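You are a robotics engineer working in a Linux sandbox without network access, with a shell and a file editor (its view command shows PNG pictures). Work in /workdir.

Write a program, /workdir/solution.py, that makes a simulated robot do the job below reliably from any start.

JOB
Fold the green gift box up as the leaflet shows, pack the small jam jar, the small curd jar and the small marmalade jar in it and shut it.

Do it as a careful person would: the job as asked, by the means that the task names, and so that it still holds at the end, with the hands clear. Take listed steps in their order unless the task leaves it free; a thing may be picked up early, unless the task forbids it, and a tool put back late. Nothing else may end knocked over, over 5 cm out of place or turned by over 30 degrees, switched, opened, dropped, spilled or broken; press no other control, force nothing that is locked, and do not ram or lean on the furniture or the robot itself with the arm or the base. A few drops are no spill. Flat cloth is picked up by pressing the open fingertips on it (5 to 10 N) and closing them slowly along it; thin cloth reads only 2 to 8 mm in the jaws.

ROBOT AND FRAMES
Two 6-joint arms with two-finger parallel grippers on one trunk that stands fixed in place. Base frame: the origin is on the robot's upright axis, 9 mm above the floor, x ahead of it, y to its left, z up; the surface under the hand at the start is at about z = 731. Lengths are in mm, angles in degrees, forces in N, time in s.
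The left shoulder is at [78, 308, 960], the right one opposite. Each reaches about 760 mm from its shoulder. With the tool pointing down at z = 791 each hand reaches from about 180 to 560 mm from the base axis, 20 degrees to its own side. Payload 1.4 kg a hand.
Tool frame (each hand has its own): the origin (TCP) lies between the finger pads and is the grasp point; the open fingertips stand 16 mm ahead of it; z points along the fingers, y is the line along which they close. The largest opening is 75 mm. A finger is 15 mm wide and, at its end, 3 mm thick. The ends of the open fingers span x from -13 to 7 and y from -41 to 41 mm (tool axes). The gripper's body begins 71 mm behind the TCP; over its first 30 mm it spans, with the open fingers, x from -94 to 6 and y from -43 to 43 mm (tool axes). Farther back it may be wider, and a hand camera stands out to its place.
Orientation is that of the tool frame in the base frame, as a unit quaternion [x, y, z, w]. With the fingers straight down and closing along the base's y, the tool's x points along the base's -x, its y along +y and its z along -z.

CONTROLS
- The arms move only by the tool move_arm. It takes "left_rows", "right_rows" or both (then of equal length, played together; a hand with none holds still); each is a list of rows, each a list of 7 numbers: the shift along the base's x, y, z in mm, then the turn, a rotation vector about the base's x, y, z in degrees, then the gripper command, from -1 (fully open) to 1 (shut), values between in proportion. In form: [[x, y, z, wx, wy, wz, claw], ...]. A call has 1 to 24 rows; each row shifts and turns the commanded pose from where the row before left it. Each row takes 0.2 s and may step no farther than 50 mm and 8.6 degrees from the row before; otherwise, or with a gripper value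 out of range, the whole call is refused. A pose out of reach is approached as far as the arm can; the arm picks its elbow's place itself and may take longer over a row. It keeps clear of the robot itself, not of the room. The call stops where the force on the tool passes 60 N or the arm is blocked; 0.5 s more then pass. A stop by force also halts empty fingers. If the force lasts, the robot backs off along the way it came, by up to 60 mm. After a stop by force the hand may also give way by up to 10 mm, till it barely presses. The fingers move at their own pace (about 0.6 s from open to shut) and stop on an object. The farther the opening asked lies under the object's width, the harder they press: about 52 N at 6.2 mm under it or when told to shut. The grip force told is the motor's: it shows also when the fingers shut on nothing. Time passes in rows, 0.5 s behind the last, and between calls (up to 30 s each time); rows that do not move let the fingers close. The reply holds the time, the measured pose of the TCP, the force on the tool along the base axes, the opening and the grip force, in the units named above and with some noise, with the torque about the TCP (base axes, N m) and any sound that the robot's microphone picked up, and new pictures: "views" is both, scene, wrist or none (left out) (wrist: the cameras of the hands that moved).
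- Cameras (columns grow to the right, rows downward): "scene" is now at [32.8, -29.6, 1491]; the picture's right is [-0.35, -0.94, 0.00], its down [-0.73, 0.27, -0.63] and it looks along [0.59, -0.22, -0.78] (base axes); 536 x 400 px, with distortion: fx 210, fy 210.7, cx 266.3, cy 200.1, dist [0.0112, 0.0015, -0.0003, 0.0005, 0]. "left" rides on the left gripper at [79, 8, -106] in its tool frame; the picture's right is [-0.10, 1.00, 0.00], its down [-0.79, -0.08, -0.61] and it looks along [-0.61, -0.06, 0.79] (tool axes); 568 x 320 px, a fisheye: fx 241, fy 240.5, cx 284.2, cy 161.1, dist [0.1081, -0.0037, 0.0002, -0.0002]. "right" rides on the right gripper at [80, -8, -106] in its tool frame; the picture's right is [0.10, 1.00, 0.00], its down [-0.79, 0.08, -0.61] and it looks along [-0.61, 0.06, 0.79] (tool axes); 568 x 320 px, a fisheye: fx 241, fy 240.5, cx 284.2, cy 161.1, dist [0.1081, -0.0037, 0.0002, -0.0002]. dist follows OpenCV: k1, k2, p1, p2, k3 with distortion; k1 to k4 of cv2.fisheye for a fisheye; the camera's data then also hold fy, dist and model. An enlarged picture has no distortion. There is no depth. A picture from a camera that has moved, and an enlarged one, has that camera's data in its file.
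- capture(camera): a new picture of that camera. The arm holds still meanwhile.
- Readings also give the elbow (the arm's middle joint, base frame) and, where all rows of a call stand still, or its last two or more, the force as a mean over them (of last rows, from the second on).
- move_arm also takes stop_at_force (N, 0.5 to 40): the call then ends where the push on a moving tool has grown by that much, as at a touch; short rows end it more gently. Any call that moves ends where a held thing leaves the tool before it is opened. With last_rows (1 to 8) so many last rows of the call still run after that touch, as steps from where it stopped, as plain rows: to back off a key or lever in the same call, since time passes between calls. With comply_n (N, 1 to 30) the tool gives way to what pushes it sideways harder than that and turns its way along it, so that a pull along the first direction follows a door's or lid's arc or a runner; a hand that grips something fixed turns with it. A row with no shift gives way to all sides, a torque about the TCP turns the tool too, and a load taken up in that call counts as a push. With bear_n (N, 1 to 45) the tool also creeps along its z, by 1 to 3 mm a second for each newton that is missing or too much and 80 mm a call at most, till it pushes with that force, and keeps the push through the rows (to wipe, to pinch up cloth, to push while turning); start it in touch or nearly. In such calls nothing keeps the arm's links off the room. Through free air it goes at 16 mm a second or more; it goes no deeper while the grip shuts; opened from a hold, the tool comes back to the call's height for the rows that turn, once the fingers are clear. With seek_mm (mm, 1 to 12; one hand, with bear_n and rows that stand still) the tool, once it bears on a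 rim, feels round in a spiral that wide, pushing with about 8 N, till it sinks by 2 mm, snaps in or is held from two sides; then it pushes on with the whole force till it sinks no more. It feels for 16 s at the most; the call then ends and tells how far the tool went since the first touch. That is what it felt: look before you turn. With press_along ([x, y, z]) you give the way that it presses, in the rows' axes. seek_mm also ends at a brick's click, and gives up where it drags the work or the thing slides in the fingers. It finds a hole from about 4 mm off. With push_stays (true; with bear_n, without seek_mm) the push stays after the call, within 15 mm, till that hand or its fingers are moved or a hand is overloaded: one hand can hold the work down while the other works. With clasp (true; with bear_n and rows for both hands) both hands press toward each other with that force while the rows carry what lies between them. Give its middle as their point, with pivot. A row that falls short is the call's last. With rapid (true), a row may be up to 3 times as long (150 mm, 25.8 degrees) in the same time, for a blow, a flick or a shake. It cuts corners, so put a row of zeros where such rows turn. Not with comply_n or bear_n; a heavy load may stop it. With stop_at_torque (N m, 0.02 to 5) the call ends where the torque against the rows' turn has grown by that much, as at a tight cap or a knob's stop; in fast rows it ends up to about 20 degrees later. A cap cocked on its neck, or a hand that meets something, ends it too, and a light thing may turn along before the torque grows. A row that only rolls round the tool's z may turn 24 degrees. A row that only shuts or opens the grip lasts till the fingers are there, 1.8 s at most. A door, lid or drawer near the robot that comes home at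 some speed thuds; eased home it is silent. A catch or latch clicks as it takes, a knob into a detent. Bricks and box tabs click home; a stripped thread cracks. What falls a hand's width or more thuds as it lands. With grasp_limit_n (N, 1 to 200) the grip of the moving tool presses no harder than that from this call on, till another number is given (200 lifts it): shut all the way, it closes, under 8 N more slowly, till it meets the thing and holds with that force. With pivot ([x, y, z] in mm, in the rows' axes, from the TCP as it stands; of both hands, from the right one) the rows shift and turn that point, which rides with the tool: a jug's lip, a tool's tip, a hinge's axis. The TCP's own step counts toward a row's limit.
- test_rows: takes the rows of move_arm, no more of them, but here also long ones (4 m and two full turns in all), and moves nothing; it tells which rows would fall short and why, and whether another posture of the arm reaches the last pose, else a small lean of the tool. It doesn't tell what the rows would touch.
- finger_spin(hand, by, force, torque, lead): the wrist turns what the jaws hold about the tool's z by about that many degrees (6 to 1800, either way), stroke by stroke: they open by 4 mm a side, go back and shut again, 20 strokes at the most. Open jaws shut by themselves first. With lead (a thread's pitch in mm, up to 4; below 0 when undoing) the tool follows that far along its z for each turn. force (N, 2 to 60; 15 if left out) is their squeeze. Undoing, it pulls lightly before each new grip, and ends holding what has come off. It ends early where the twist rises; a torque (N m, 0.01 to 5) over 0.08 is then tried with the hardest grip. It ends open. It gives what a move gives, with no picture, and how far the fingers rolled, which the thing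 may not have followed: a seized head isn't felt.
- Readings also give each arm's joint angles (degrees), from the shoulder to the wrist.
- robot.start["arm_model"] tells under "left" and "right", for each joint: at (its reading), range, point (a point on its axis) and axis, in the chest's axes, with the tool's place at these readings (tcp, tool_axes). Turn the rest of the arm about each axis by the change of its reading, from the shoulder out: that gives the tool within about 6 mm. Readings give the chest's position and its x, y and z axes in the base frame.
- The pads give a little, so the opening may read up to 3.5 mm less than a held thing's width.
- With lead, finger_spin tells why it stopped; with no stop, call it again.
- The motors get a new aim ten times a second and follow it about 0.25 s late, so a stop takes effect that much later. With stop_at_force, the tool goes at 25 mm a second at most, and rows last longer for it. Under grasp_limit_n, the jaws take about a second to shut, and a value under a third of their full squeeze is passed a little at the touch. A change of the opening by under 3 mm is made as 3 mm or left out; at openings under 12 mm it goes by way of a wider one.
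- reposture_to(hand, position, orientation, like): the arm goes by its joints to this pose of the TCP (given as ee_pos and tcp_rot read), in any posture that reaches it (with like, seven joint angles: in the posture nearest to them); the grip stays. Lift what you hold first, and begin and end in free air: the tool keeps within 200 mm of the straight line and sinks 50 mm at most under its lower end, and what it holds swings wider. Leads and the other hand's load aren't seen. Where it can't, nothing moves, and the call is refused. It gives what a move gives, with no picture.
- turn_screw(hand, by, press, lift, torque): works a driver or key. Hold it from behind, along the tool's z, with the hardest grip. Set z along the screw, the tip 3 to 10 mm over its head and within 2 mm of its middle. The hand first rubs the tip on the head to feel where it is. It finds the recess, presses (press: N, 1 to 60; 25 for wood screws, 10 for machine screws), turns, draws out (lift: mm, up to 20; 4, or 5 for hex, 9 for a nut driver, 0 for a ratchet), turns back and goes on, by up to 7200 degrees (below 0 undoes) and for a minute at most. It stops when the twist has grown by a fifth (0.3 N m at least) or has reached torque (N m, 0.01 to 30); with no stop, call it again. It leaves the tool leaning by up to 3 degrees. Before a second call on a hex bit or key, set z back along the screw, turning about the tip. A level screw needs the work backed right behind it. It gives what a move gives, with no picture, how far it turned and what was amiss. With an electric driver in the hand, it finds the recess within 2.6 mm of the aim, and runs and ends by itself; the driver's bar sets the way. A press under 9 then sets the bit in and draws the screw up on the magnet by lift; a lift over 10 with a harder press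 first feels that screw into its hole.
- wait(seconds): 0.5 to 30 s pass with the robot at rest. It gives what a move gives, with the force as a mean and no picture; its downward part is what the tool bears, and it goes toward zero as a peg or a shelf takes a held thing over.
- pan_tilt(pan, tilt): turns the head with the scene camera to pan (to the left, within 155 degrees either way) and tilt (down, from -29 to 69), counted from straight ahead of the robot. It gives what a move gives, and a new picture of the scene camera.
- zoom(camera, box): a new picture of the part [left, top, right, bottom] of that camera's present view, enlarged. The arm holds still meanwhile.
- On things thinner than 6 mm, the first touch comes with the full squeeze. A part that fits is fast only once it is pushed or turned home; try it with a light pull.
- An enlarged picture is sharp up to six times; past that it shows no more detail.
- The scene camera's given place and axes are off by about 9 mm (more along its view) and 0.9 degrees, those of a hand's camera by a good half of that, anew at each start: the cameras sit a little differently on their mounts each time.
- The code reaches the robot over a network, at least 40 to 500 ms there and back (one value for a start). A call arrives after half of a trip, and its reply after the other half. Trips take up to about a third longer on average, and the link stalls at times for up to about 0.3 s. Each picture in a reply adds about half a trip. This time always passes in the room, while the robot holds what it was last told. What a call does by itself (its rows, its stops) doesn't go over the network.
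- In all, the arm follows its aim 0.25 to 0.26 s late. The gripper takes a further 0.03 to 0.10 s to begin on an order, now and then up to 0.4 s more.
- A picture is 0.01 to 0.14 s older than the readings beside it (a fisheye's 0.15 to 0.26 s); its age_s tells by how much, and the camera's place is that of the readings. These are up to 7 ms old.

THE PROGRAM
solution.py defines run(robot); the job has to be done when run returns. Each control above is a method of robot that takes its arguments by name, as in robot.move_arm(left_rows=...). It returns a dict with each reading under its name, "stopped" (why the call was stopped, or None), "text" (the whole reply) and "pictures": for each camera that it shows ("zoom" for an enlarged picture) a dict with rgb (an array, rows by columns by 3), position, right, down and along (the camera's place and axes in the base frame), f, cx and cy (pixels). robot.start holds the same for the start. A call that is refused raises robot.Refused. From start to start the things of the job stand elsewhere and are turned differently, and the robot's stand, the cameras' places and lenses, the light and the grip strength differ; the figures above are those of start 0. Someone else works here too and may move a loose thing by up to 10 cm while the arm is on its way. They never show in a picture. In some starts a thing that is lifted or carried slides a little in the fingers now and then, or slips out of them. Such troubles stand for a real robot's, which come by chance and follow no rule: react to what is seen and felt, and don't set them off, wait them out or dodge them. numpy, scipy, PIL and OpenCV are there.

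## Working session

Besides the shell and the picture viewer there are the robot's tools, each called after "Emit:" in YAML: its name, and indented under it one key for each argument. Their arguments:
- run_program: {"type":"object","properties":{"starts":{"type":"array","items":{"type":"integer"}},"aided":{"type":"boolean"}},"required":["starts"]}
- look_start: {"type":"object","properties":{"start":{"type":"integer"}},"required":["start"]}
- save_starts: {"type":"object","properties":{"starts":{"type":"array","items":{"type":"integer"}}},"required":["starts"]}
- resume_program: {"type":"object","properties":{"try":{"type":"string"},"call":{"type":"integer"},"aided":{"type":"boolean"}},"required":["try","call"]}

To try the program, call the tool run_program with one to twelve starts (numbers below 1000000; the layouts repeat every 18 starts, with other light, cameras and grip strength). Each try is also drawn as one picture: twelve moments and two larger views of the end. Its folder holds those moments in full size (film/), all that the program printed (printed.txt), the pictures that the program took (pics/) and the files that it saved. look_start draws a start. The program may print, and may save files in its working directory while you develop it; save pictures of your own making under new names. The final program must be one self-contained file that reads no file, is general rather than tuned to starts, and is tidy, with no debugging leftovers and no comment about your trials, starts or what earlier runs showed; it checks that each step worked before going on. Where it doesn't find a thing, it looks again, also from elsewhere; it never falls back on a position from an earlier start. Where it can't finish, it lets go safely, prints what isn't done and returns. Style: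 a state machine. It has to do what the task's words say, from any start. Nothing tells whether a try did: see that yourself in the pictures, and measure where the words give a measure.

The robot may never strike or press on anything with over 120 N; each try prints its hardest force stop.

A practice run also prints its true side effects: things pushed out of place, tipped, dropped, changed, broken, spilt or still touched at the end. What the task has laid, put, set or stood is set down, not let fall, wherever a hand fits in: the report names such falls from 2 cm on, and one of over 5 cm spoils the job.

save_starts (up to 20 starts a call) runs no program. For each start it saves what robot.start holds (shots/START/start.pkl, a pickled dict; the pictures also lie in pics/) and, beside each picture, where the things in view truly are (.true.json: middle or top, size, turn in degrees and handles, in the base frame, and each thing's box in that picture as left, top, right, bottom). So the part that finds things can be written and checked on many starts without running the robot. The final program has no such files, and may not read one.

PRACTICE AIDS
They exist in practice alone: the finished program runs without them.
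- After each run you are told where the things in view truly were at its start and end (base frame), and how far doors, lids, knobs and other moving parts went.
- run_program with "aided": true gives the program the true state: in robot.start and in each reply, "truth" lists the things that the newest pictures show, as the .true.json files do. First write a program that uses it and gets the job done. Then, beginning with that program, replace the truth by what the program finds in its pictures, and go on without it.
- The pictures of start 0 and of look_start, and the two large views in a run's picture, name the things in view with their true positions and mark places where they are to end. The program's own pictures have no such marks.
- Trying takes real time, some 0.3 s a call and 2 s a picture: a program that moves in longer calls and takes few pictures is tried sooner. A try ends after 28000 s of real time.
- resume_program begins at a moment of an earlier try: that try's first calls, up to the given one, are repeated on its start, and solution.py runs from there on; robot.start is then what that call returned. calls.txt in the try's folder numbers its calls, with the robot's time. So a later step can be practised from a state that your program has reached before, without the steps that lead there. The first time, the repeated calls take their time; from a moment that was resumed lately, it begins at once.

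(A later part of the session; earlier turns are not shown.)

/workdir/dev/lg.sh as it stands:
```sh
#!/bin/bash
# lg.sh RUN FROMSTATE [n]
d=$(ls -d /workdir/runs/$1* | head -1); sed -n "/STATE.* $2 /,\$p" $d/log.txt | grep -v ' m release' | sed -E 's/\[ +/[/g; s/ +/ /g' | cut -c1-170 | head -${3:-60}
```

```bash
cd /workdir && dev/lg.sh 098_start2 WINGS 62 | cut -c1-150; dev/lg.sh 098_start9 LID 36 | cut -c1-150
```

```text
STATE 401 WINGS box 399 3 -85 rt=94 ro=90 rfe=89 ri=85 rbe=89 lid=-33 front=89 flap=14 back=89 lt=93 jam[386, 50, 755] cur[405, 4, 755] mar[393, -43, 
 402 m fold_wings L[-188 -18 139] lag[-2 3 1] F[1 0 -1] w53.3 R[186 -17 140] lag[4 2 0] F[0 0 1] w53.3
 403 m fold_wings L[-156 79 150] lag[-1 0 0] F[0 0 0] w56.4 R[154 77 150] lag[2 1 0] F[1 0 0] w56.4
 404 look fold_wings l #62 157/170 err[4.3 1.3] 0.1 lid=-33
 405 look fold_wings r #63 131/168 err[4.1 1.1] 0.1 lid=-33
 406 m fold_wings L[-101 78 121] lag[-1 -4 -1] F[-1 0 0] w2.1 R[100 76 120] lag[2 -2 0] F[1 0 0] w2.1
 408 m fold_wings L[-94 71 125] lag[-1 -3 -1] F[-1 0 -2] w2.1 R[82 66 126] lag[2 -1 0] F[0 0 -1] w2.1
 409 m fold_wings L[-134 41 179] lag[-1 0 2] F[-1 -1 2] w35.9 R[132 39 180] lag[2 2 1] F[1 -1 1] w36.1
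 410 look fold_wings l #64 192/207 err[3.6 1. ] -0.3 lid=-36 lw=55/54
 411 look fold_wings r #65 168/189 err[3.7 0.3] -0.1 lid=-36 rw=53/54
STATE 411 FLAP box 401 5 -86 rw=54 lw=54 lt=93 rt=94 lo=90 lbe=90 flap=14 rbe=90 li=86 ro=90 ri=86
 412 m fold_flap L[-191 -17 140] lag[1 2 0] F[0 0 0] w35.9 R[187 -18 140] lag[3 3 0] F[1 0 1] w36.1
 413 m press L[-87 -15 79] lag[0 1 1] F[0 0 -1] w0.0
 414 look press l #66 180/195 err[3.1 0.3] -0.1
 415 m press L[-89 -19 64] lag[2 5 2] F[2 0 -4] w0.0
 416 m press L[-94 -20 61] lag[7 6 5] F[2 0 -20] w0.0
 417 m fold_flap R[76 116 213] lag[4 0 0] F[0 -1 0] w51.2
 418 look fold_flap r #67 244/276 err[0.9 1.7] 0.3 lid=-36/-36 flap=18/14
 419 m fold_flap R[36 110 165] lag[4 -1 -7] F[-1 1 0] w2.1
 420 m fold_flap R[37 109 127] lag[3 2 -2] F[1 0 1] w2.1
 421 m fold_flap R[63 -2 231] lag[3 1 0] F[1 -3 2] w35.9
 422 m lift_off L[-87 -17 82] lag[-3 0 -1] F[-1 0 2] w0.0
 423 m lift_off L[-88 -17 122] lag[-2 0 -1] F[-1 0 1] w0.0
 424 m fold_flap L[-189 -17 139] lag[-1 2 1] F[-1 0 1] w0.0 R[187 -16 139] lag[3 1 1] F[0 -1 1] w35.9
 425 look fold_flap r #68 212/242 err[3.6 1.5] -1.0 lid=-10 flap=66
STATE 425 LID box 402 4 -85 rw=54 lw=54 rt=94 lt=93 ro=90 rfe=89 ri=86 lo=90 lfe=89 li=86 rbe=90
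 426 m enter_wings L[-190 -16 141] lag[0 1 -1] F[1 0 -1] w0.0 R[186 -15 139] lag[4 0 1] F[0 0 1] w35.9
 427 m enter_wings L[-163 54 147] lag[-1 1 0] F[-1 0 0] w46.0 R[161 55 147] lag[3 -1 -1] F[2 -2 1] w45.0
 428 look enter_wings l #69 172/194 err[3.3 1.4] -0.8 lid=-10 lw=54/54
 429 look enter_wings r #70 156/175 err[3.1 1.6] -0.8 lid=-10 rw=53/54
 430 m enter_wings L[-81 -9 79] lag[-1 -6 -5] F[0 -1 -3] w62.1 R[71 -17 84] lag[11 3 -11] F[2 1 -4] w62.1
 431 look enter_wings l #71 163/190 err[3.2 -1.1] 0.1 lid=57
 432 look enter_wings r #72 127/171 err[4.8 0.5] -0.1 lid=57
 433 m leave_lid R[187 -16 139] lag[3 1 1] F[1 0 1] w62.4
 434 look leave_lid r #74 150/175 err[3.3 2.9] 0.3 lid=56/58 flap=67/66
 435 m shut_lid R[53 -23 146] lag[5 2 -1] F[0 0 0] w62.4
 436 look shut_lid r #75 112/126 err[3.7 2.4] 0.4 lid=58/58 flap=65/66
 437 m shut_lid R[39 -30 99] lag[1 7 5] F[0 1 0] w59.5
 438 m leave_lid L[-190 -18 142] lag[0 3 -2] F[0 0 -1] w61.9
 439 look leave_lid l #76 175/190 err[3.2 -0.8] -0.1 lid=57/59 flap=70/66
 440 m press L[-91 -9 79] lag[1 -1 1] F[1 0 -2] w0.0
 441 look press l #77 152/159 err[3.6 -0.9] -0.0
 442 m press L[-93 -13 65] lag[3 3 1] F[2 0 -4] w0.0
 443 m press L[-96 -13 63] lag[6 3 3] F[2 0 -18] w0.0
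 444 m shut_lid R[40 -24 97] lag[0 7 6] F[0 2 -1] w53.8
 445 m shut_lid R[41 -23 95] lag[-1 13 5] F[-1 6 -4] w42.1
 446 m shut_lid R[42 -26 78] lag[-2 7 5] F[-1 5 -3] w45.2
 447 m shut_lid R[39 -33 78] lag[1 1 3] F[-1 -1 -3] w54.9
 448 m shut_lid R[39 -34 67] lag[1 0 -1] F[-2 1 -6] w54.6
 449 m shut_lid R[41 -36 64] lag[-1 1 1] F[-1 0 -16] w54.6
 450 m shut_lid R[36 -34 68] lag[5 -2 -4] F[-1 1 -3] w64.5
 451 m lift_off R[34 -33 89] lag[2 0 0] F[0 0 1] w64.7
 452 m lift_off R[34 -35 149] lag[2 1 -1] F[0 0 1] w64.7
 453 m lift_off L[-93 -13 84] lag[-2 0 -2] F[-1 0 0] w0.0
 454 m lift_off L[-94 -14 144] lag[-1 2 -2] F[0 0 0] w0.0
 455 m shut_lid L[-189 -16 141] lag[-1 1 -1] F[0 0 0] w0.0 R[185 -17 141] lag[5 2 -1] F[1 0 1] w64.7
 456 look shut_lid l #78 193/231 err[3.2 0.7] -0.8 lid=54
 457 look shut_lid r #81 145/183 err[4.1 1.2] -0.6 lid=55
!! Trying to shut the lid: the lid panel stands at 55 degrees.
STATE 465 LID box 404 5 -83 rw=88 lw=88 lt=93 rt=94 flap=56 rfe=90 lo=90 ro=90 lfe=90 ri=86 li=86
 466 m find_box_again L[-447 -110 241] lag[-1 1 -1] F[0 0 -1] w14.0 R[422 -208 241] lag[4 1 -1] F[1 0 -2] w74.6
 468 look find_box_again s #84 101/177 err[6.5 -0.3] -0.3
STATE 394 LID box 401 -1 -89 rw=55 lw=53 rt=94 lt=94 ro=90 rfe=89 lo=90 ri=86 lfe=90 li=85 rbe=90
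 395 m enter_wings L[-194 -16 142] lag[4 1 -2] F[1 1 -2] w0.0 R[190 -16 141] lag[0 1 -1] F[-1 0 -1] w36.0
 396 m enter_wings L[-167 56 148] lag[3 -2 -2] F[2 1 -1] w46.0 R[164 54 147] lag[0 1 0] F[0 0 0] w45.0
 397 look enter_wings l #67 151/183 err[11.6 -1.3] -0.2 lid=-11 lw=53/53
 398 look enter_wings r #68 179/199 err[11.5 -1.2] -0.3 lid=-10 rw=54/55
 399 m enter_wings L[-86 -12 74] lag[4 -3 0] F[1 0 -3] w61.9 R[82 -11 73] lag[-1 -3 1] F[1 -1 -1] w62.5
 400 look enter_wings l #69 139/173 err[9.9 -2.9] -0.5 lid=65
 401 look enter_wings r #70 155/178 err[10.6 -1.5] -0.3 lid=65
 402 m leave_lid R[190 -15 141] lag[0 0 -1] F[0 0 -1] w62.4
 403 look leave_lid r #71 156/166 err[12.4 1. ] -0.0 lid=63/64 flap=68/66
 404 m shut_lid R[58 -31 136] lag[1 1 0] F[0 0 0] w62.4
 405 look shut_lid r #72 120/136 err[11.9 0. ] -0.1 lid=65/64 flap=66/66
 406 m shut_lid R[44 -32 97] lag[-4 9 7] F[0 0 -1] w59.4
 407 m leave_lid L[-193 -14 142] lag[3 -1 -2] F[0 0 -2] w61.9
 408 look leave_lid l #73 130/149 err[11.5 -3.3] -0.4 lid=60/62 flap=71/66
 409 m press L[-93 -11 80] lag[3 1 0] F[1 0 -2] w0.0
 410 look press l #74 121/146 err[12. -3.3] -0.3
 411 m press L[-96 -13 65] lag[6 3 1] F[2 0 -5] w0.0
 412 m press L[-97 -13 64] lag[7 3 2] F[2 0 -18] w0.0
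 413 m shut_lid R[41 -24 98] lag[-1 8 5] F[0 2 -1] w53.5
 414 m shut_lid R[42 -22 98] lag[-2 12 2] F[-1 6 -6] w42.1
 415 m shut_lid R[42 -31 80] lag[-2 13 3] F[-2 8 -8] w45.3
 416 m shut_lid R[43 -37 78] lag[-3 5 2] F[0 -1 -4] w53.9
 417 m shut_lid R[42 -39 68] lag[-2 4 -2] F[-2 1 -8] w53.5
 418 m shut_lid R[44 -39 65] lag[-4 4 0] F[-2 1 -17] w53.5
 419 m shut_lid R[42 -44 67] lag[2 5 -2] F[0 1 -2] w65.2
 420 m lift_off R[40 -43 89] lag[2 -1 -2] F[0 0 1] w65.4
 421 m lift_off R[42 -45 147] lag[1 1 0] F[0 0 1] w65.4
 422 m lift_off L[-98 -12 86] lag[2 -1 -2] F[0 0 0] w0.0
 423 m lift_off L[-99 -13 146] lag[3 0 -2] F[0 0 0] w0.0
 424 m shut_lid L[-194 -15 142] lag[4 0 -2] F[1 1 -2] w0.0 R[188 -16 141] lag[2 1 -1] F[0 0 0] w65.4
 425 look shut_lid l #75 116/154 err[10.5 -2. ] -0.8 lid=63
 426 look shut_lid r #78 140/170 err[11.6 -1.8] -0.3 lid=63
!! Trying to shut the lid: the lid panel stands at 63 degrees.
STATE 434 LID box 401 -1 -89 rt=94 lt=94 rw=88 lw=88 ro=90 rfe=90 lo=90 ri=86 lfe=90 li=85 rbe=90
 435 m find_box_again L[-448 -157 243] lag[3 0 -3] F[-1 0 -2] w13.9 R[435 -169 241] lag[0 1 -1] F[0 0 -1] w75.0
```

```bash
cd /workdir && grep -n "def over_flap\|def tuck" -A16 runs/086_start10/solution.py | tail -45 | cut -c1-260; tail -22 runs/086_start10/printed.txt | cut -c1-200
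```

```text
1089:def tuck_goal(h,lid,a,c=38,w=0,f=0,g=0):
1090-    F=panel_frames({'back':89,'lid':lid,'flap':a})
1091-    p,q=carry(F['lid'],(40,LID_Y+60,-2)),carry(F['flap'],(40,FLAP_Y+c,-1))
1092-    if w: q=p+w*vec(0,-cos(6),-sin(6))
1093-    return MG(h,two_tips(p,q,vec(.45,0,1),X,f*F['lid'][:3,2]+g*F['flap'][:3,2]))
1094:def tuck(r,h):
1095-    o=OTHER[h]
1096-    def leave(x): r.move(**{x:[corner(x,52,-45,66,8,62,0,0,28),corner(x,52,-45,140,45,62,0,0,28),over_side(r,x)]})
1097-    leave(h);r.estimate.box_may_have_moved(3,1);look(r,h,free=['lid','flap'],doubt=5)
1098-    lid,a=r.folds['lid'],r.folds['flap'];G=tuck_goal(h,lid,a,30);r.move(**{h:G._replace(pose=back_off(G.pose,45))});look(r,h,free=['lid','flap'],doubt=3)
1099-    r.move(**{h:[tuck_goal(h,lid,a,30),tuck_goal(h,52,80,32,0,2,1)]},speed=80);r.folds.update(lid=52,flap=80);r.rep('taken',h,cam=h)
1100-    leave(o);r.estimate.box_may_have_moved(3,1);look(r,o,free=['lid','flap'],doubt=5);r.mark()
1101-    press(r,o,M(o,hand_pose((90,-10,66),70,(20,-8))),16);r.mark()
1102-    for x in [(52,100,36,0,2,3),(52,122,38,0,3,5),(64,118,38,0,4,5),(76,100,38,55,4),(90,90,38,55,4),(91,90,38,55,14)]:
1103-        r.move(**{h:tuck_goal(h,*x)},speed=60,rest=2);r.folds.update(lid=x[0],flap=x[1]);r.rep(f'{x}',h,cam=o)
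1104-    r.mark();r.move(**{h:Goal(r.pose(h),65)});lift_off(r,h,80);r.rep('released',h,cam='scene');r.move(**{h:over_side(r,h)});lift_off(r,o,80);r.call('wait',seconds=20);r.rep('end',cam='scene');r.mark()
1105-def run(robot):
1106-    r=Dev(robot,('084_start10',439))
1107-    r.move(left=over_side(r,'left'),right=over_side(r,'right'));enter_wings(r);tuck(r,'right')
445 wings in L[-79.2 -11.1  87.5] F[ 2. -1. -2.] w51 R[ 75.1 -15.8  87.8] F[ 2. -2. -2.] w51 box 392 13 750 -93  rw=88 lw=88 rt=94 lt=93 ri=85 ro=90 li=86 lo=90 lfe=89 rfe=89 lid=45
  look l 155/201 err [ 2.7 -1.4] 0.4 lid=47/45
  look r 153/204 err [1.9 1.4] 0.0 lid=47/45
449 kept L[-82.3  -9.1  93.2] F[ 2. -1. -2.] w62 R[ 80.2 -15.4  92. ] F[ 1. -1. -1.] w62 box 375 15 750 -96  rw=88 lw=88 rt=94 lt=93 ri=85 ro=90 lo=90 li=86 lfe=89 lid=39 flap=66
MARK 449 
  look r 179/218 err [5.  1.9] -0.2 lid=38/39 flap=66/66
  look r 129/143 err [3.8 1.5] -0.1 lid=39/38 flap=65/66
455 taken R[ 39.9 -27.2 107.8] F[-0.  1. -3.] w59 box 375 16 750 -96  lw=88 lt=93 flap=75 rw=88 lid=50 lo=90 li=86 rt=94 lfe=89 ri=85 ro=90 front=90 back=91
  look l 152/196 err [ 4. -2.] -0.6 lid=49/50 flap=76/75
MARK 457 
  look l 125/189 err [ 3.7 -1.4] -0.2
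MARK 461 
463 (52, 100, 36, 0, 2, 3) R[ 39.6 -22.6 100.9] F[ 0.  2. -3.] w54 box 375 15 750 -96  lw=88 lt=93 lo=90 li=86 lfe=89 flap=94 rw=88 lid=53 rt=94 ri=85 ro=90 front=90 back=91
465 (52, 122, 38, 0, 3, 5) R[ 40.  -16.6  98.2] F[-0.  4. -4.] w43 box 375 15 750 -96  lw=88 lt=93 lo=90 li=86 lfe=89 flap=116 rw=88 lid=55 rt=94 ri=85 ro=90 front=90
467 (64, 118, 38, 0, 4, 5) R[ 41.6 -19.1  84.6] F[-0.  4. -4.] w43 box 375 15 750 -96  lw=88 lt=93 lo=90 rw=88 li=86 flap=120 lfe=89 rt=94 lid=61 ri=85 ro=90 front=90
469 (76, 100, 38, 55, 4) R[ 40.7 -30.8  82.6] F[-1. -2. -5.] w53 box 375 15 750 -96  lt=93 lw=89 lo=90 li=86 lfe=90 rw=89 flap=104 rt=94 lid=69 ri=85 ro=90 front=89 back=91
471 (90, 90, 38, 55, 4) R[ 40.3 -33.9  67.8] F[-1. -0. -7.] w53 box 375 15 750 -96  lt=93 lw=89 lo=90 li=86 lfe=90 rt=94 rw=89 lid=85 flap=94 ri=85 front=89 ro=90 back=91
473 (91, 90, 38, 55, 14) R[ 43.5 -35.   60.5] F[ -0.  -1. -13.] w53 box 375 15 750 -96  lt=93 lw=89 lo=90 li=86 lfe=89 rt=94 rw=89 lid=92 ri=85 flap=88 front=89 ro=90 back=91
MARK 473 
477 released R[ 42.9 -39.4 143.6] F[0. 0. 0.] w65 box 376 15 750 -96  lt=93 lw=89 lo=90 li=86 lfe=89 lid=92 rt=94 flap=88 front=89 back=91 rw=89 ri=85 ro=90
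482 end box 376 15 750 -96  lt=93 lw=89 lo=90 li=86 lfe=89 rt=94 lid=91 ro=90 rw=89 ri=85 flap=88 front=89 back=91
MARK 482 
```

```bash
cd /workdir && grep -n "def corner\|def enter_wings" -A9 runs/086_start10/solution.py | tail -32 | cut -c1-330
```

```text
1070:def corner(h,lid,a,u,clear,w,f=0,g=0,b=33):
1071-    T=panel_frames({'back':89,'lid':lid})['lid'];p=vec(u,LID_Y+66,-3-clear)
1072-    return MG(h,Goal(T@about(p,-a*Y)@pointing(p+w/2*Z,vec(cos(b),sin(b),0),Y),w,f*T[:3,2]-g*X))
1073-def pack_jar(r,h,p,slot):
1074-    P=inverse(r.box)@easy(h,vec(*p,r.box[2,3]+20),5)
1075-    r.move(**{h:[Goal(up(P,110),75),P]});r.settle(h);r.move(**{h:Goal(P,0)},grasp_limit_n=20,rest=5)
1076-    toe=heading(P)+180;Q=frame(vec(*slot,23.5),turn(((180 if h=='right' else 0)-toe)*Z)@P[:3,:3])
1077-    r.move(**{h:[up(P,100),up(Q,90)]});look(r,h);r.move(**{h:up(Q,50)});r.settle(h);r.move(**{h:Goal(Q,push=-Z)},speed=50);r.rep('placed',h,cam=h)
1078-    r.move(**{h:[Goal(Q,52),None,None,up(Q,110),over_side(r,h)]},grasp_limit_n=200)
1079:def enter_wings(r):
1080-    lid=r.folds['lid']
1081-    r.move(**{h:Goal(up(corner(h,lid,2,165,8,48).pose,15),46) for h in HANDS})
1082-    for h in HANDS: look(r,h,free=['lid',h+' wing'],doubt=4)
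1083-    lid=r.folds['lid']
1084-    def G(h,*x): g=corner(h,*x);return g._replace(push=g.push-(1.5*Z if x[0]>lid else 0))
1085-    r.move(**{h:[G(h,*x) for x in [(lid,0,125,12,46),(lid,-5,68,7,46,0,2),(20,-10,66,0,42,1.2,2),(42,-18,62,0,40,1.7,1.5),(55,-35,60,0,50,1.7,0,32)]] for h in HANDS},speed=80,rest=1)
1086-    r.folds.update({'lid':48,'left wing':88,'right wing':88});r.rep('wings in',*HANDS,cam='scene');r.expect_box(r.box@frame((0,-8,0)),8,2)
1087-    for h in HANDS: look(r,h,free=['lid'],doubt=6)
1088-    r.move(**{h:corner(h,52,-45,58,0,62,1.2,0,28) for h in HANDS},speed=80);r.folds['lid']=52;r.rep('kept',*HANDS,cam='right');r.mark()
```

```bash
cd /workdir && dev/lg.sh 098_start0 CLEAR 60 | cut -c1-130 | tail -32; dev/lg.sh 098_start3 PLACE 30 | cut -c1-150 | tail -16
```

```text
STATE 7 CLEAR box 461 -156 -66 jam[639, 136, 751] cur[380, 135, 751] mar[583, -428, 751]
 plan [395. 0.] -175 [420. 0.] -90 table 295 -6 [-705. 540.] [442. -314. 92.]
 8 m jars_on_table L[-630 51 241] lag[-1 1 -1] F[0 0 0] w75.0 R[172 -306 238] lag[2 2 2] F[0 0 0] w75.0
 12 m take_jar L[-302 40 77] lag[0 3 2] F[0 0 0] w75.0
 14 m take_jar L[-306 31 51] lag[-1 1 2] F[0 0 0] w75.0
 15 m take_jar L[-307 32 51] lag[0 1 2] F[-1 0 1] w75.0
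 16 m take_jar L[-308 32 17] lag[1 0 1] F[0 0 -1] w75.0
 17 m take_jar L[-308 31 16] lag[2 2 2] F[0 0 -1] w41.8
 18 m move_jar L[-551 184 39] lag[2 3 1] F[0 0 0] w41.8
 19 m set_down L[-550 182 15] lag[2 5 4] F[0 0 -2] w41.8
 20 m set_down L[-550 187 79] lag[2 0 0] F[0 0 1] w52.8
 21 m jars_on_table L[-632 51 241] lag[1 1 -1] F[0 0 0] w52.8 R[173 -305 239] lag[1 1 1] F[0 0 0] w75.0
 25 m take_jar L[-193 283 78] lag[-1 -1 -1] F[0 1 -1] w74.8
 27 m take_jar L[-207 266 77] lag[0 1 1] F[0 0 0] w74.8
 29 m take_jar L[-204 265 55] lag[-1 1 -2] F[0 1 -2] w74.8
 30 m take_jar L[-206 264 49] lag[1 2 4] F[0 0 -1] w74.8
 31 m take_jar L[-205 266 53] lag[-1 0 -1] F[0 1 -1] w74.8
 32 m take_jar L[-205 265 18] lag[0 1 -1] F[1 1 -2] w74.8
 33 m take_jar L[-206 265 15] lag[1 1 2] F[0 0 -1] w0.0
!! Trying to stand the jars aside: the left hand holds no jar.
STATE 39 CLEAR box 461 -156 -66 jam[698, 125, 751] cur[419, 423, 751] mar[583, -428, 751]
 plan [395. 0.] -175 [420. 0.] -90 table 295 -6 [-705. 540.] [442. -314. 92.]
 40 m find_box_again L[-631 51 242] lag[0 2 -2] F[0 0 -1] w14.0 R[173 -304 239] lag[0 1 1] F[0 0 0] w75.0
 42 look find_box_again s #3 526/551 err[-4.1 -2.6] -0.2
 43 m jars_on_table L[-632 51 242] lag[1 1 -2] F[0 0 -2] w14.0 R[173 -304 239] lag[0 1 1] F[0 0 0] w75.0
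 47 m take_jar L[-159 332 80] lag[-1 1 -3] F[0 1 -1] w74.6
 49 m take_jar L[-178 310 76] lag[1 3 1] F[0 0 0] w74.6
 51 m take_jar L[-174 314 54] lag[-1 0 -2] F[0 1 -1] w74.6
 52 m take_jar L[-173 313 18] lag[-2 1 -1] F[0 1 -1] w74.6
 53 m take_jar L[-175 311 14] lag[0 3 4] F[0 0 0] w0.0
!! Trying to stand the jars aside: the left hand holds no jar.
END 59 State.CLEAR box 461 -156 -66 cpu 5
 54 m slide_blank L[0 -122 11] lag[0 -1 1] F[0 0 -1] w0.0 R[131 122 11] lag[-1 1 2] F[0 0 1] w0.0
 55 m slide_blank L[0 -126 0] lag[0 3 0] F[0 0 -5] w0.0 R[131 122 -3] lag[-1 1 4] F[0 0 -3] w0.0
 56 m slide_blank L[-2 -103 0] lag[2 -5 -1] F[1 3 -3] w0.0 R[108 120 -3] lag[-2 -2 0] F[-4 -1 -3] w0.0
 57 m slide_blank L[-32 -94 0] lag[-2 -7 -1] F[-1 2 -2] w0.0 R[186 4 -4] lag[8 -6 -1] F[1 -3 -3] w0.0
 58 m slide_blank L[-38 -116 0] lag[4 16 -1] F[0 -2 -5] w0.0 R[203 -7 -4] lag[-8 5 -1] F[3 -3 -4] w0.0
 59 m slide_blank L[-39 -115 79] lag[1 -1 1] F[0 0 2] w0.0 R[203 -8 76] lag[0 1 0] F[0 0 2] w0.0
 60 look slide_blank l #5 306/326 err[-16.2 -3.1] 0.3
 61 look slide_blank r #6 355/382 err[-13.4 -0.1] -0.3
 61 m slide_blank L[5 -128 78] lag[-5 5 -8] F[0 0 2] w0.0 R[197 54 79] lag[-104 165 -8] F[0 0 2] w0.0
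!! Trying to slide the blank within reach: the right hand can't reach its place.
STATE 69 PLACE box 486 14 -142 jam[462, 408, 757] cur[561, 368, 757] mar[347, -419, 757]
 70 m find_box_again L[-85 -473 240] lag[0 0 0] F[0 0 0] w14.1 R[456 222 240] lag[-2 1 0] F[0 0 1] w14.1
 72 look find_box_again s #7 558/576 err[-8.3 3.4] -0.3
 72 m slide_blank L[-79 -473 240] lag[79 350 -170] F[0 0 0] w14.1 R[462 222 240] lag[-369 -3 -169] F[0 0 1] w14.1
!! Trying to slide the blank within reach: the right hand can't reach its place.
END 77 State.PLACE box 486 14 -142 cpu 8
```

```bash
cd /workdir && dev/lg.sh 098_start8 PACK 125 | grep -v 'jars_on\|take_jar\|lift_off' | cut -c1-130; grep -B3 -A3 'left the tool' runs/098_start8/log.txt | cut -c1-150
```

```text
STATE 335 PACK box 381 4 -88 rt=92 ri=87 ro=90 rfe=89 rbe=89 lid=-34 lt=94 front=89 back=89 jam[654, 289, 754] cur[570, 368, 754] 
 349 m move_jar R[351 105 29] lag[1 12 11] F[0 1 3] w41.9
 350 m set_down R[352 103 8] lag[0 15 10] F[0 1 -1] w41.9
 351 m set_down R[352 106 70] lag[0 11 8] F[-1 1 3] w52.8
 363 m move_jar L[-249 155 32] lag[2 9 7] F[1 0 2] w41.9
 364 m set_down L[-250 149 7] lag[4 14 10] F[1 1 -2] w41.9
 365 m set_down L[-249 157 72] lag[2 6 6] F[1 -1 3] w52.9
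 377 m pack_jar L[-10 3 100] lag[6 6 6] F[0 -2 2] w41.7
 378 look pack_jar l #63 80/88 err[-1.5 0.3] -0.1
 379 m pack_jar L[-13 2 83] lag[9 7 10] F[0 -2 3] w41.7
 380 m pack_jar L[-9 0 86] lag[6 9 7] F[0 -2 2] w41.7
 381 m pack_jar L[-10 5 89] lag[6 4 4] F[0 -2 2] w41.7
 382 m pack_jar L[-6 8 91] lag[2 1 2] F[1 -2 3] w41.7
 383 m pack_jar L[-3 9 93] lag[-1 0 1] F[0 -2 3] w41.7
 384 m set_down L[-13 -2 13] lag[9 11 8] F[0 -2 0] w41.7
 385 m set_down L[-11 2 106] lag[7 7 5] F[0 -2 3] w52.6
 386 m pack_jar L[-197 -21 134] lag[7 6 6] F[1 1 1] w52.6
 399 m pack_jar R[59 -17 98] lag[-7 12 8] F[-1 -2 3] w41.5
 400 look pack_jar r #64 169/192 err[-3.1 0.9] -0.0
 401 m pack_jar R[60 -15 85] lag[-7 10 9] F[-1 -2 3] w41.5
 402 m pack_jar R[61 -14 83] lag[-9 9 10] F[-1 -2 4] w41.5
 403 m pack_jar R[57 -10 88] lag[-5 5 6] F[-1 -2 4] w41.5
 404 m pack_jar R[53 -5 93] lag[-1 0 0] F[-1 -2 4] w41.5
 405 m set_down R[58 -14 10] lag[-6 9 11] F[-1 -2 2] w41.5
 406 m set_down R[58 -14 103] lag[-5 9 8] F[-1 -2 5] w53.5
 407 m pack_jar R[194 -27 133] lag[-4 12 7] F[-1 1 2] w53.5
 419 m pack_jar L[-60 -11 99] lag[8 6 7] F[0 -2 3] w42.0
 420 look pack_jar l #65 189/223 err[-5.1 0.8] 0.6
 421 m pack_jar L[-60 -11 86] lag[8 6 7] F[1 -2 2] w42.0
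 422 m pack_jar L[-58 -13 83] lag[7 8 9] F[0 -2 3] w42.0
 423 m pack_jar L[-56 -7 90] lag[4 2 3] F[1 -2 3] w42.0
 424 m pack_jar L[-51 -6 93] lag[-1 1 0] F[0 -2 3] w42.0
 425 m pack_jar L[-52 -4 94] lag[0 -1 -1] F[0 -2 3] w42.0
 426 m set_down L[-47 -1 48] lag[-5 -4 -27] F[4 2 -18] w42.0
 427 m set_down L[-59 -10 105] lag[7 5 6] F[1 -2 4] w52.9
 428 m pack_jar L[-196 -21 136] lag[6 6 4] F[2 1 0] w52.9
STATE 428 WINGS box 376 2 -91 lt=94 lo=90 lfe=89 li=86 lbe=89 lid=-33 front=89 back=89 flap=16 rt=92 jam[389, 1, 757] cur[367, 53,
 429 m fold_wings L[-198 -22 134] lag[8 7 6] F[1 1 0] w52.9 R[195 -26 132] lag[-5 11 8] F[-1 1 0] w53.5
 430 m fold_wings L[-163 73 147] lag[7 4 3] F[3 1 0] w55.9 R[162 68 143] lag[-5 9 7] F[-2 1 1] w56.5
 431 look fold_wings l #67 178/182 err[-5. 1.3] 0.4 lid=-32
 432 look fold_wings r #68 163/181 err[-4.6 0.9] 0.5 lid=-32
 433 m fold_wings L[-110 72 120] lag[8 1 1] F[3 1 -2] w2.1 R[108 59 111] lag[-6 13 9] F[-2 2 1] w2.1
 435 m fold_wings L[-101 69 125] lag[7 -2 0] F[2 0 -3] w2.1 R[84 52 119] lag[0 12 7] F[1 2 -1] w2.1
 436 m fold_wings L[-141 31 175] lag[7 8 6] F[2 0 1] w36.1 R[140 28 173] lag[-5 11 8] F[-1 1 1] w36.1
 437 look fold_wings l #69 221/237 err[-4.3 1.6] 0.6 lid=-31 lw=57/55
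 438 look fold_wings r #70 213/236 err[-4. 1.5] 0.4 lid=-31 rw=53/52
STATE 438 FLAP box 386 7 -94 rw=52 lw=55 lt=94 rt=92 lo=90 ro=90 li=86 rbe=89 ri=87 lbe=89 lfe=89
 439 m fold_flap L[-196 -22 134] lag[6 7 6] F[1 1 0] w36.1 R[196 -26 133] lag[-6 11 7] F[0 1 2] w36.1
 440 m press L[-92 -21 75] lag[5 7 5] F[0 1 -2] w0.0
 441 look press l #71 175/194 err[-4.1 1.2] 0.1
 442 m press L[-93 -25 63] lag[6 11 3] F[2 3 -7] w0.0
 443 m press L[-95 -31 58] lag[8 17 8] F[1 1 -21] w0.0
 444 m fold_flap R[86 93 211] lag[-6 10 8] F[-2 -2 0] w51.1
 445 look fold_flap r #72 262/301 err[-6. 1.3] -0.0 lid=-32/-32 flap=18/16
 446 m fold_flap R[43 104 171] lag[-3 1 -7] F[-3 -1 -3] w2.5
 447 m fold_flap R[44 107 134] lag[-4 4 -9] F[-11 13 -8] w2.2
 448 m fold_flap R[73 -11 225] lag[-6 10 6] F[-9 6 -6] w36.1
 451 m fold_flap L[-196 -22 137] lag[6 7 3] F[1 1 1] w0.0 R[195 -26 132] lag[-5 11 8] F[0 1 2] w36.1
 452 look fold_flap r #73 255/281 err[-3.4 0.7] -0.7 lid=-5 flap=64
STATE 452 LID box 384 9 -93 lw=55 rw=52 lt=94 rt=92 ro=90 rfe=89 lo=90 lfe=89 ri=87 li=86 lbe=90
 453 m enter_wings L[-197 -22 136] lag[7 7 4] F[1 1 0] w0.0 R[194 -25 133] lag[-4 10 7] F[0 1 2] w36.1
 454 m enter_wings L[-171 43 144] lag[7 6 2] F[4 5 -3] w46.0 R[167 40 139] lag[-3 8 7] F[-2 2 -2] w45.1
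 455 look enter_wings l #74 177/205 err[-4.1 1.1] -0.4 lid=-6 lw=55/55
 456 look enter_wings r #75 192/204 err[-3.9 1.1] -0.4 lid=-6 rw=52/52
 457 m enter_wings L[-92 -29 62] lag[10 14 12] F[2 2 -1] w61.9 R[92 -32 58] lag[-10 18 16] F[1 2 1] w61.9
 458 LOST enter_wings #76 [(21, 259), (24, 265)] box 292 26 -87 rw=52 rbe=90 rt=92 lw=55 lbe=90 ro=90 ri=87 lt=94 li=86 lo=90 rfe=
!! Trying to shut the lid: the box doesn't look as it should.
STATE 466 LID box 286 31 -89 lw=55 rw=52 flap=64 lid=-6 rt=92 lt=94 lbe=90 rbe=90 ro=90 ri=87 lo=90
 467 m find_box_again L[-428 -152 237] lag[7 4 3] F[4 0 5] w75.0 R[463 -104 235] lag[-6 9 5] F[-4 1 8] w75.0
 469 look find_box_again s #78 71/124 err[17.8 -1. ] -0.2 lw=88/55 rw=88/52
 470 m enter_wings L[-197 -23 136] lag[7 8 4] F[2 2 -1] w75.0 R[194 -26 133] lag[-4 11 7] F[0 1 2] w75.0
 470 m enter_wings L[-197 -23 136] lag[33 13 -32] F[2 2 -1] w75.0 R[194 -26 133] lag[-30 16 -29] F[0 1 2] w75.0
!! Trying to shut the lid: the right hand can't reach its place.
END 478 State.LID box 286 31 -89 rw=52 lw=55 rt=92 lt=94 flap=64 ro=90 rfe=89 ri=87 lo=90 lfe=89 li=86 cpu 105
   288 m roll_side L[-234    3  127] lag[2 1 1] F[ 2  2 -1] w45.1
   289 m roll_side L[-191    5   42] lag[ 2 -1  0] F[ 3  3 -1] w45.1
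  290 look roll_side l #53 183/218 err[-4.8  0.4] 0.5 front=85/85 back=85/86 lo=36/36 lt=3/3 li=0/1
  ! 291 stopped in row 24 (left hand): the held thing left the tool; the commanded pose is now the measured one
   292 m roll_side L[-77  -6   5] lag[-2 10  6] F[ 0  1 -3] w32.4 R[93 17 25] lag[-3  8  7] F[  0  -3 -17] w1.9
   293 m roll_side L[-86   2   8] lag[-4  2  6] F[-1 -1  5] w9.9 R[95 16 24] lag[-5  9  7] F[  0  -3 -17] w2.1
   294 m roll_side L[-90   0   2] lag[0 4 9] F[-8 -1 -4] w9.4 R[97 16 24] lag[-7  9  8] F[  4  -3 -17] w2.1
```

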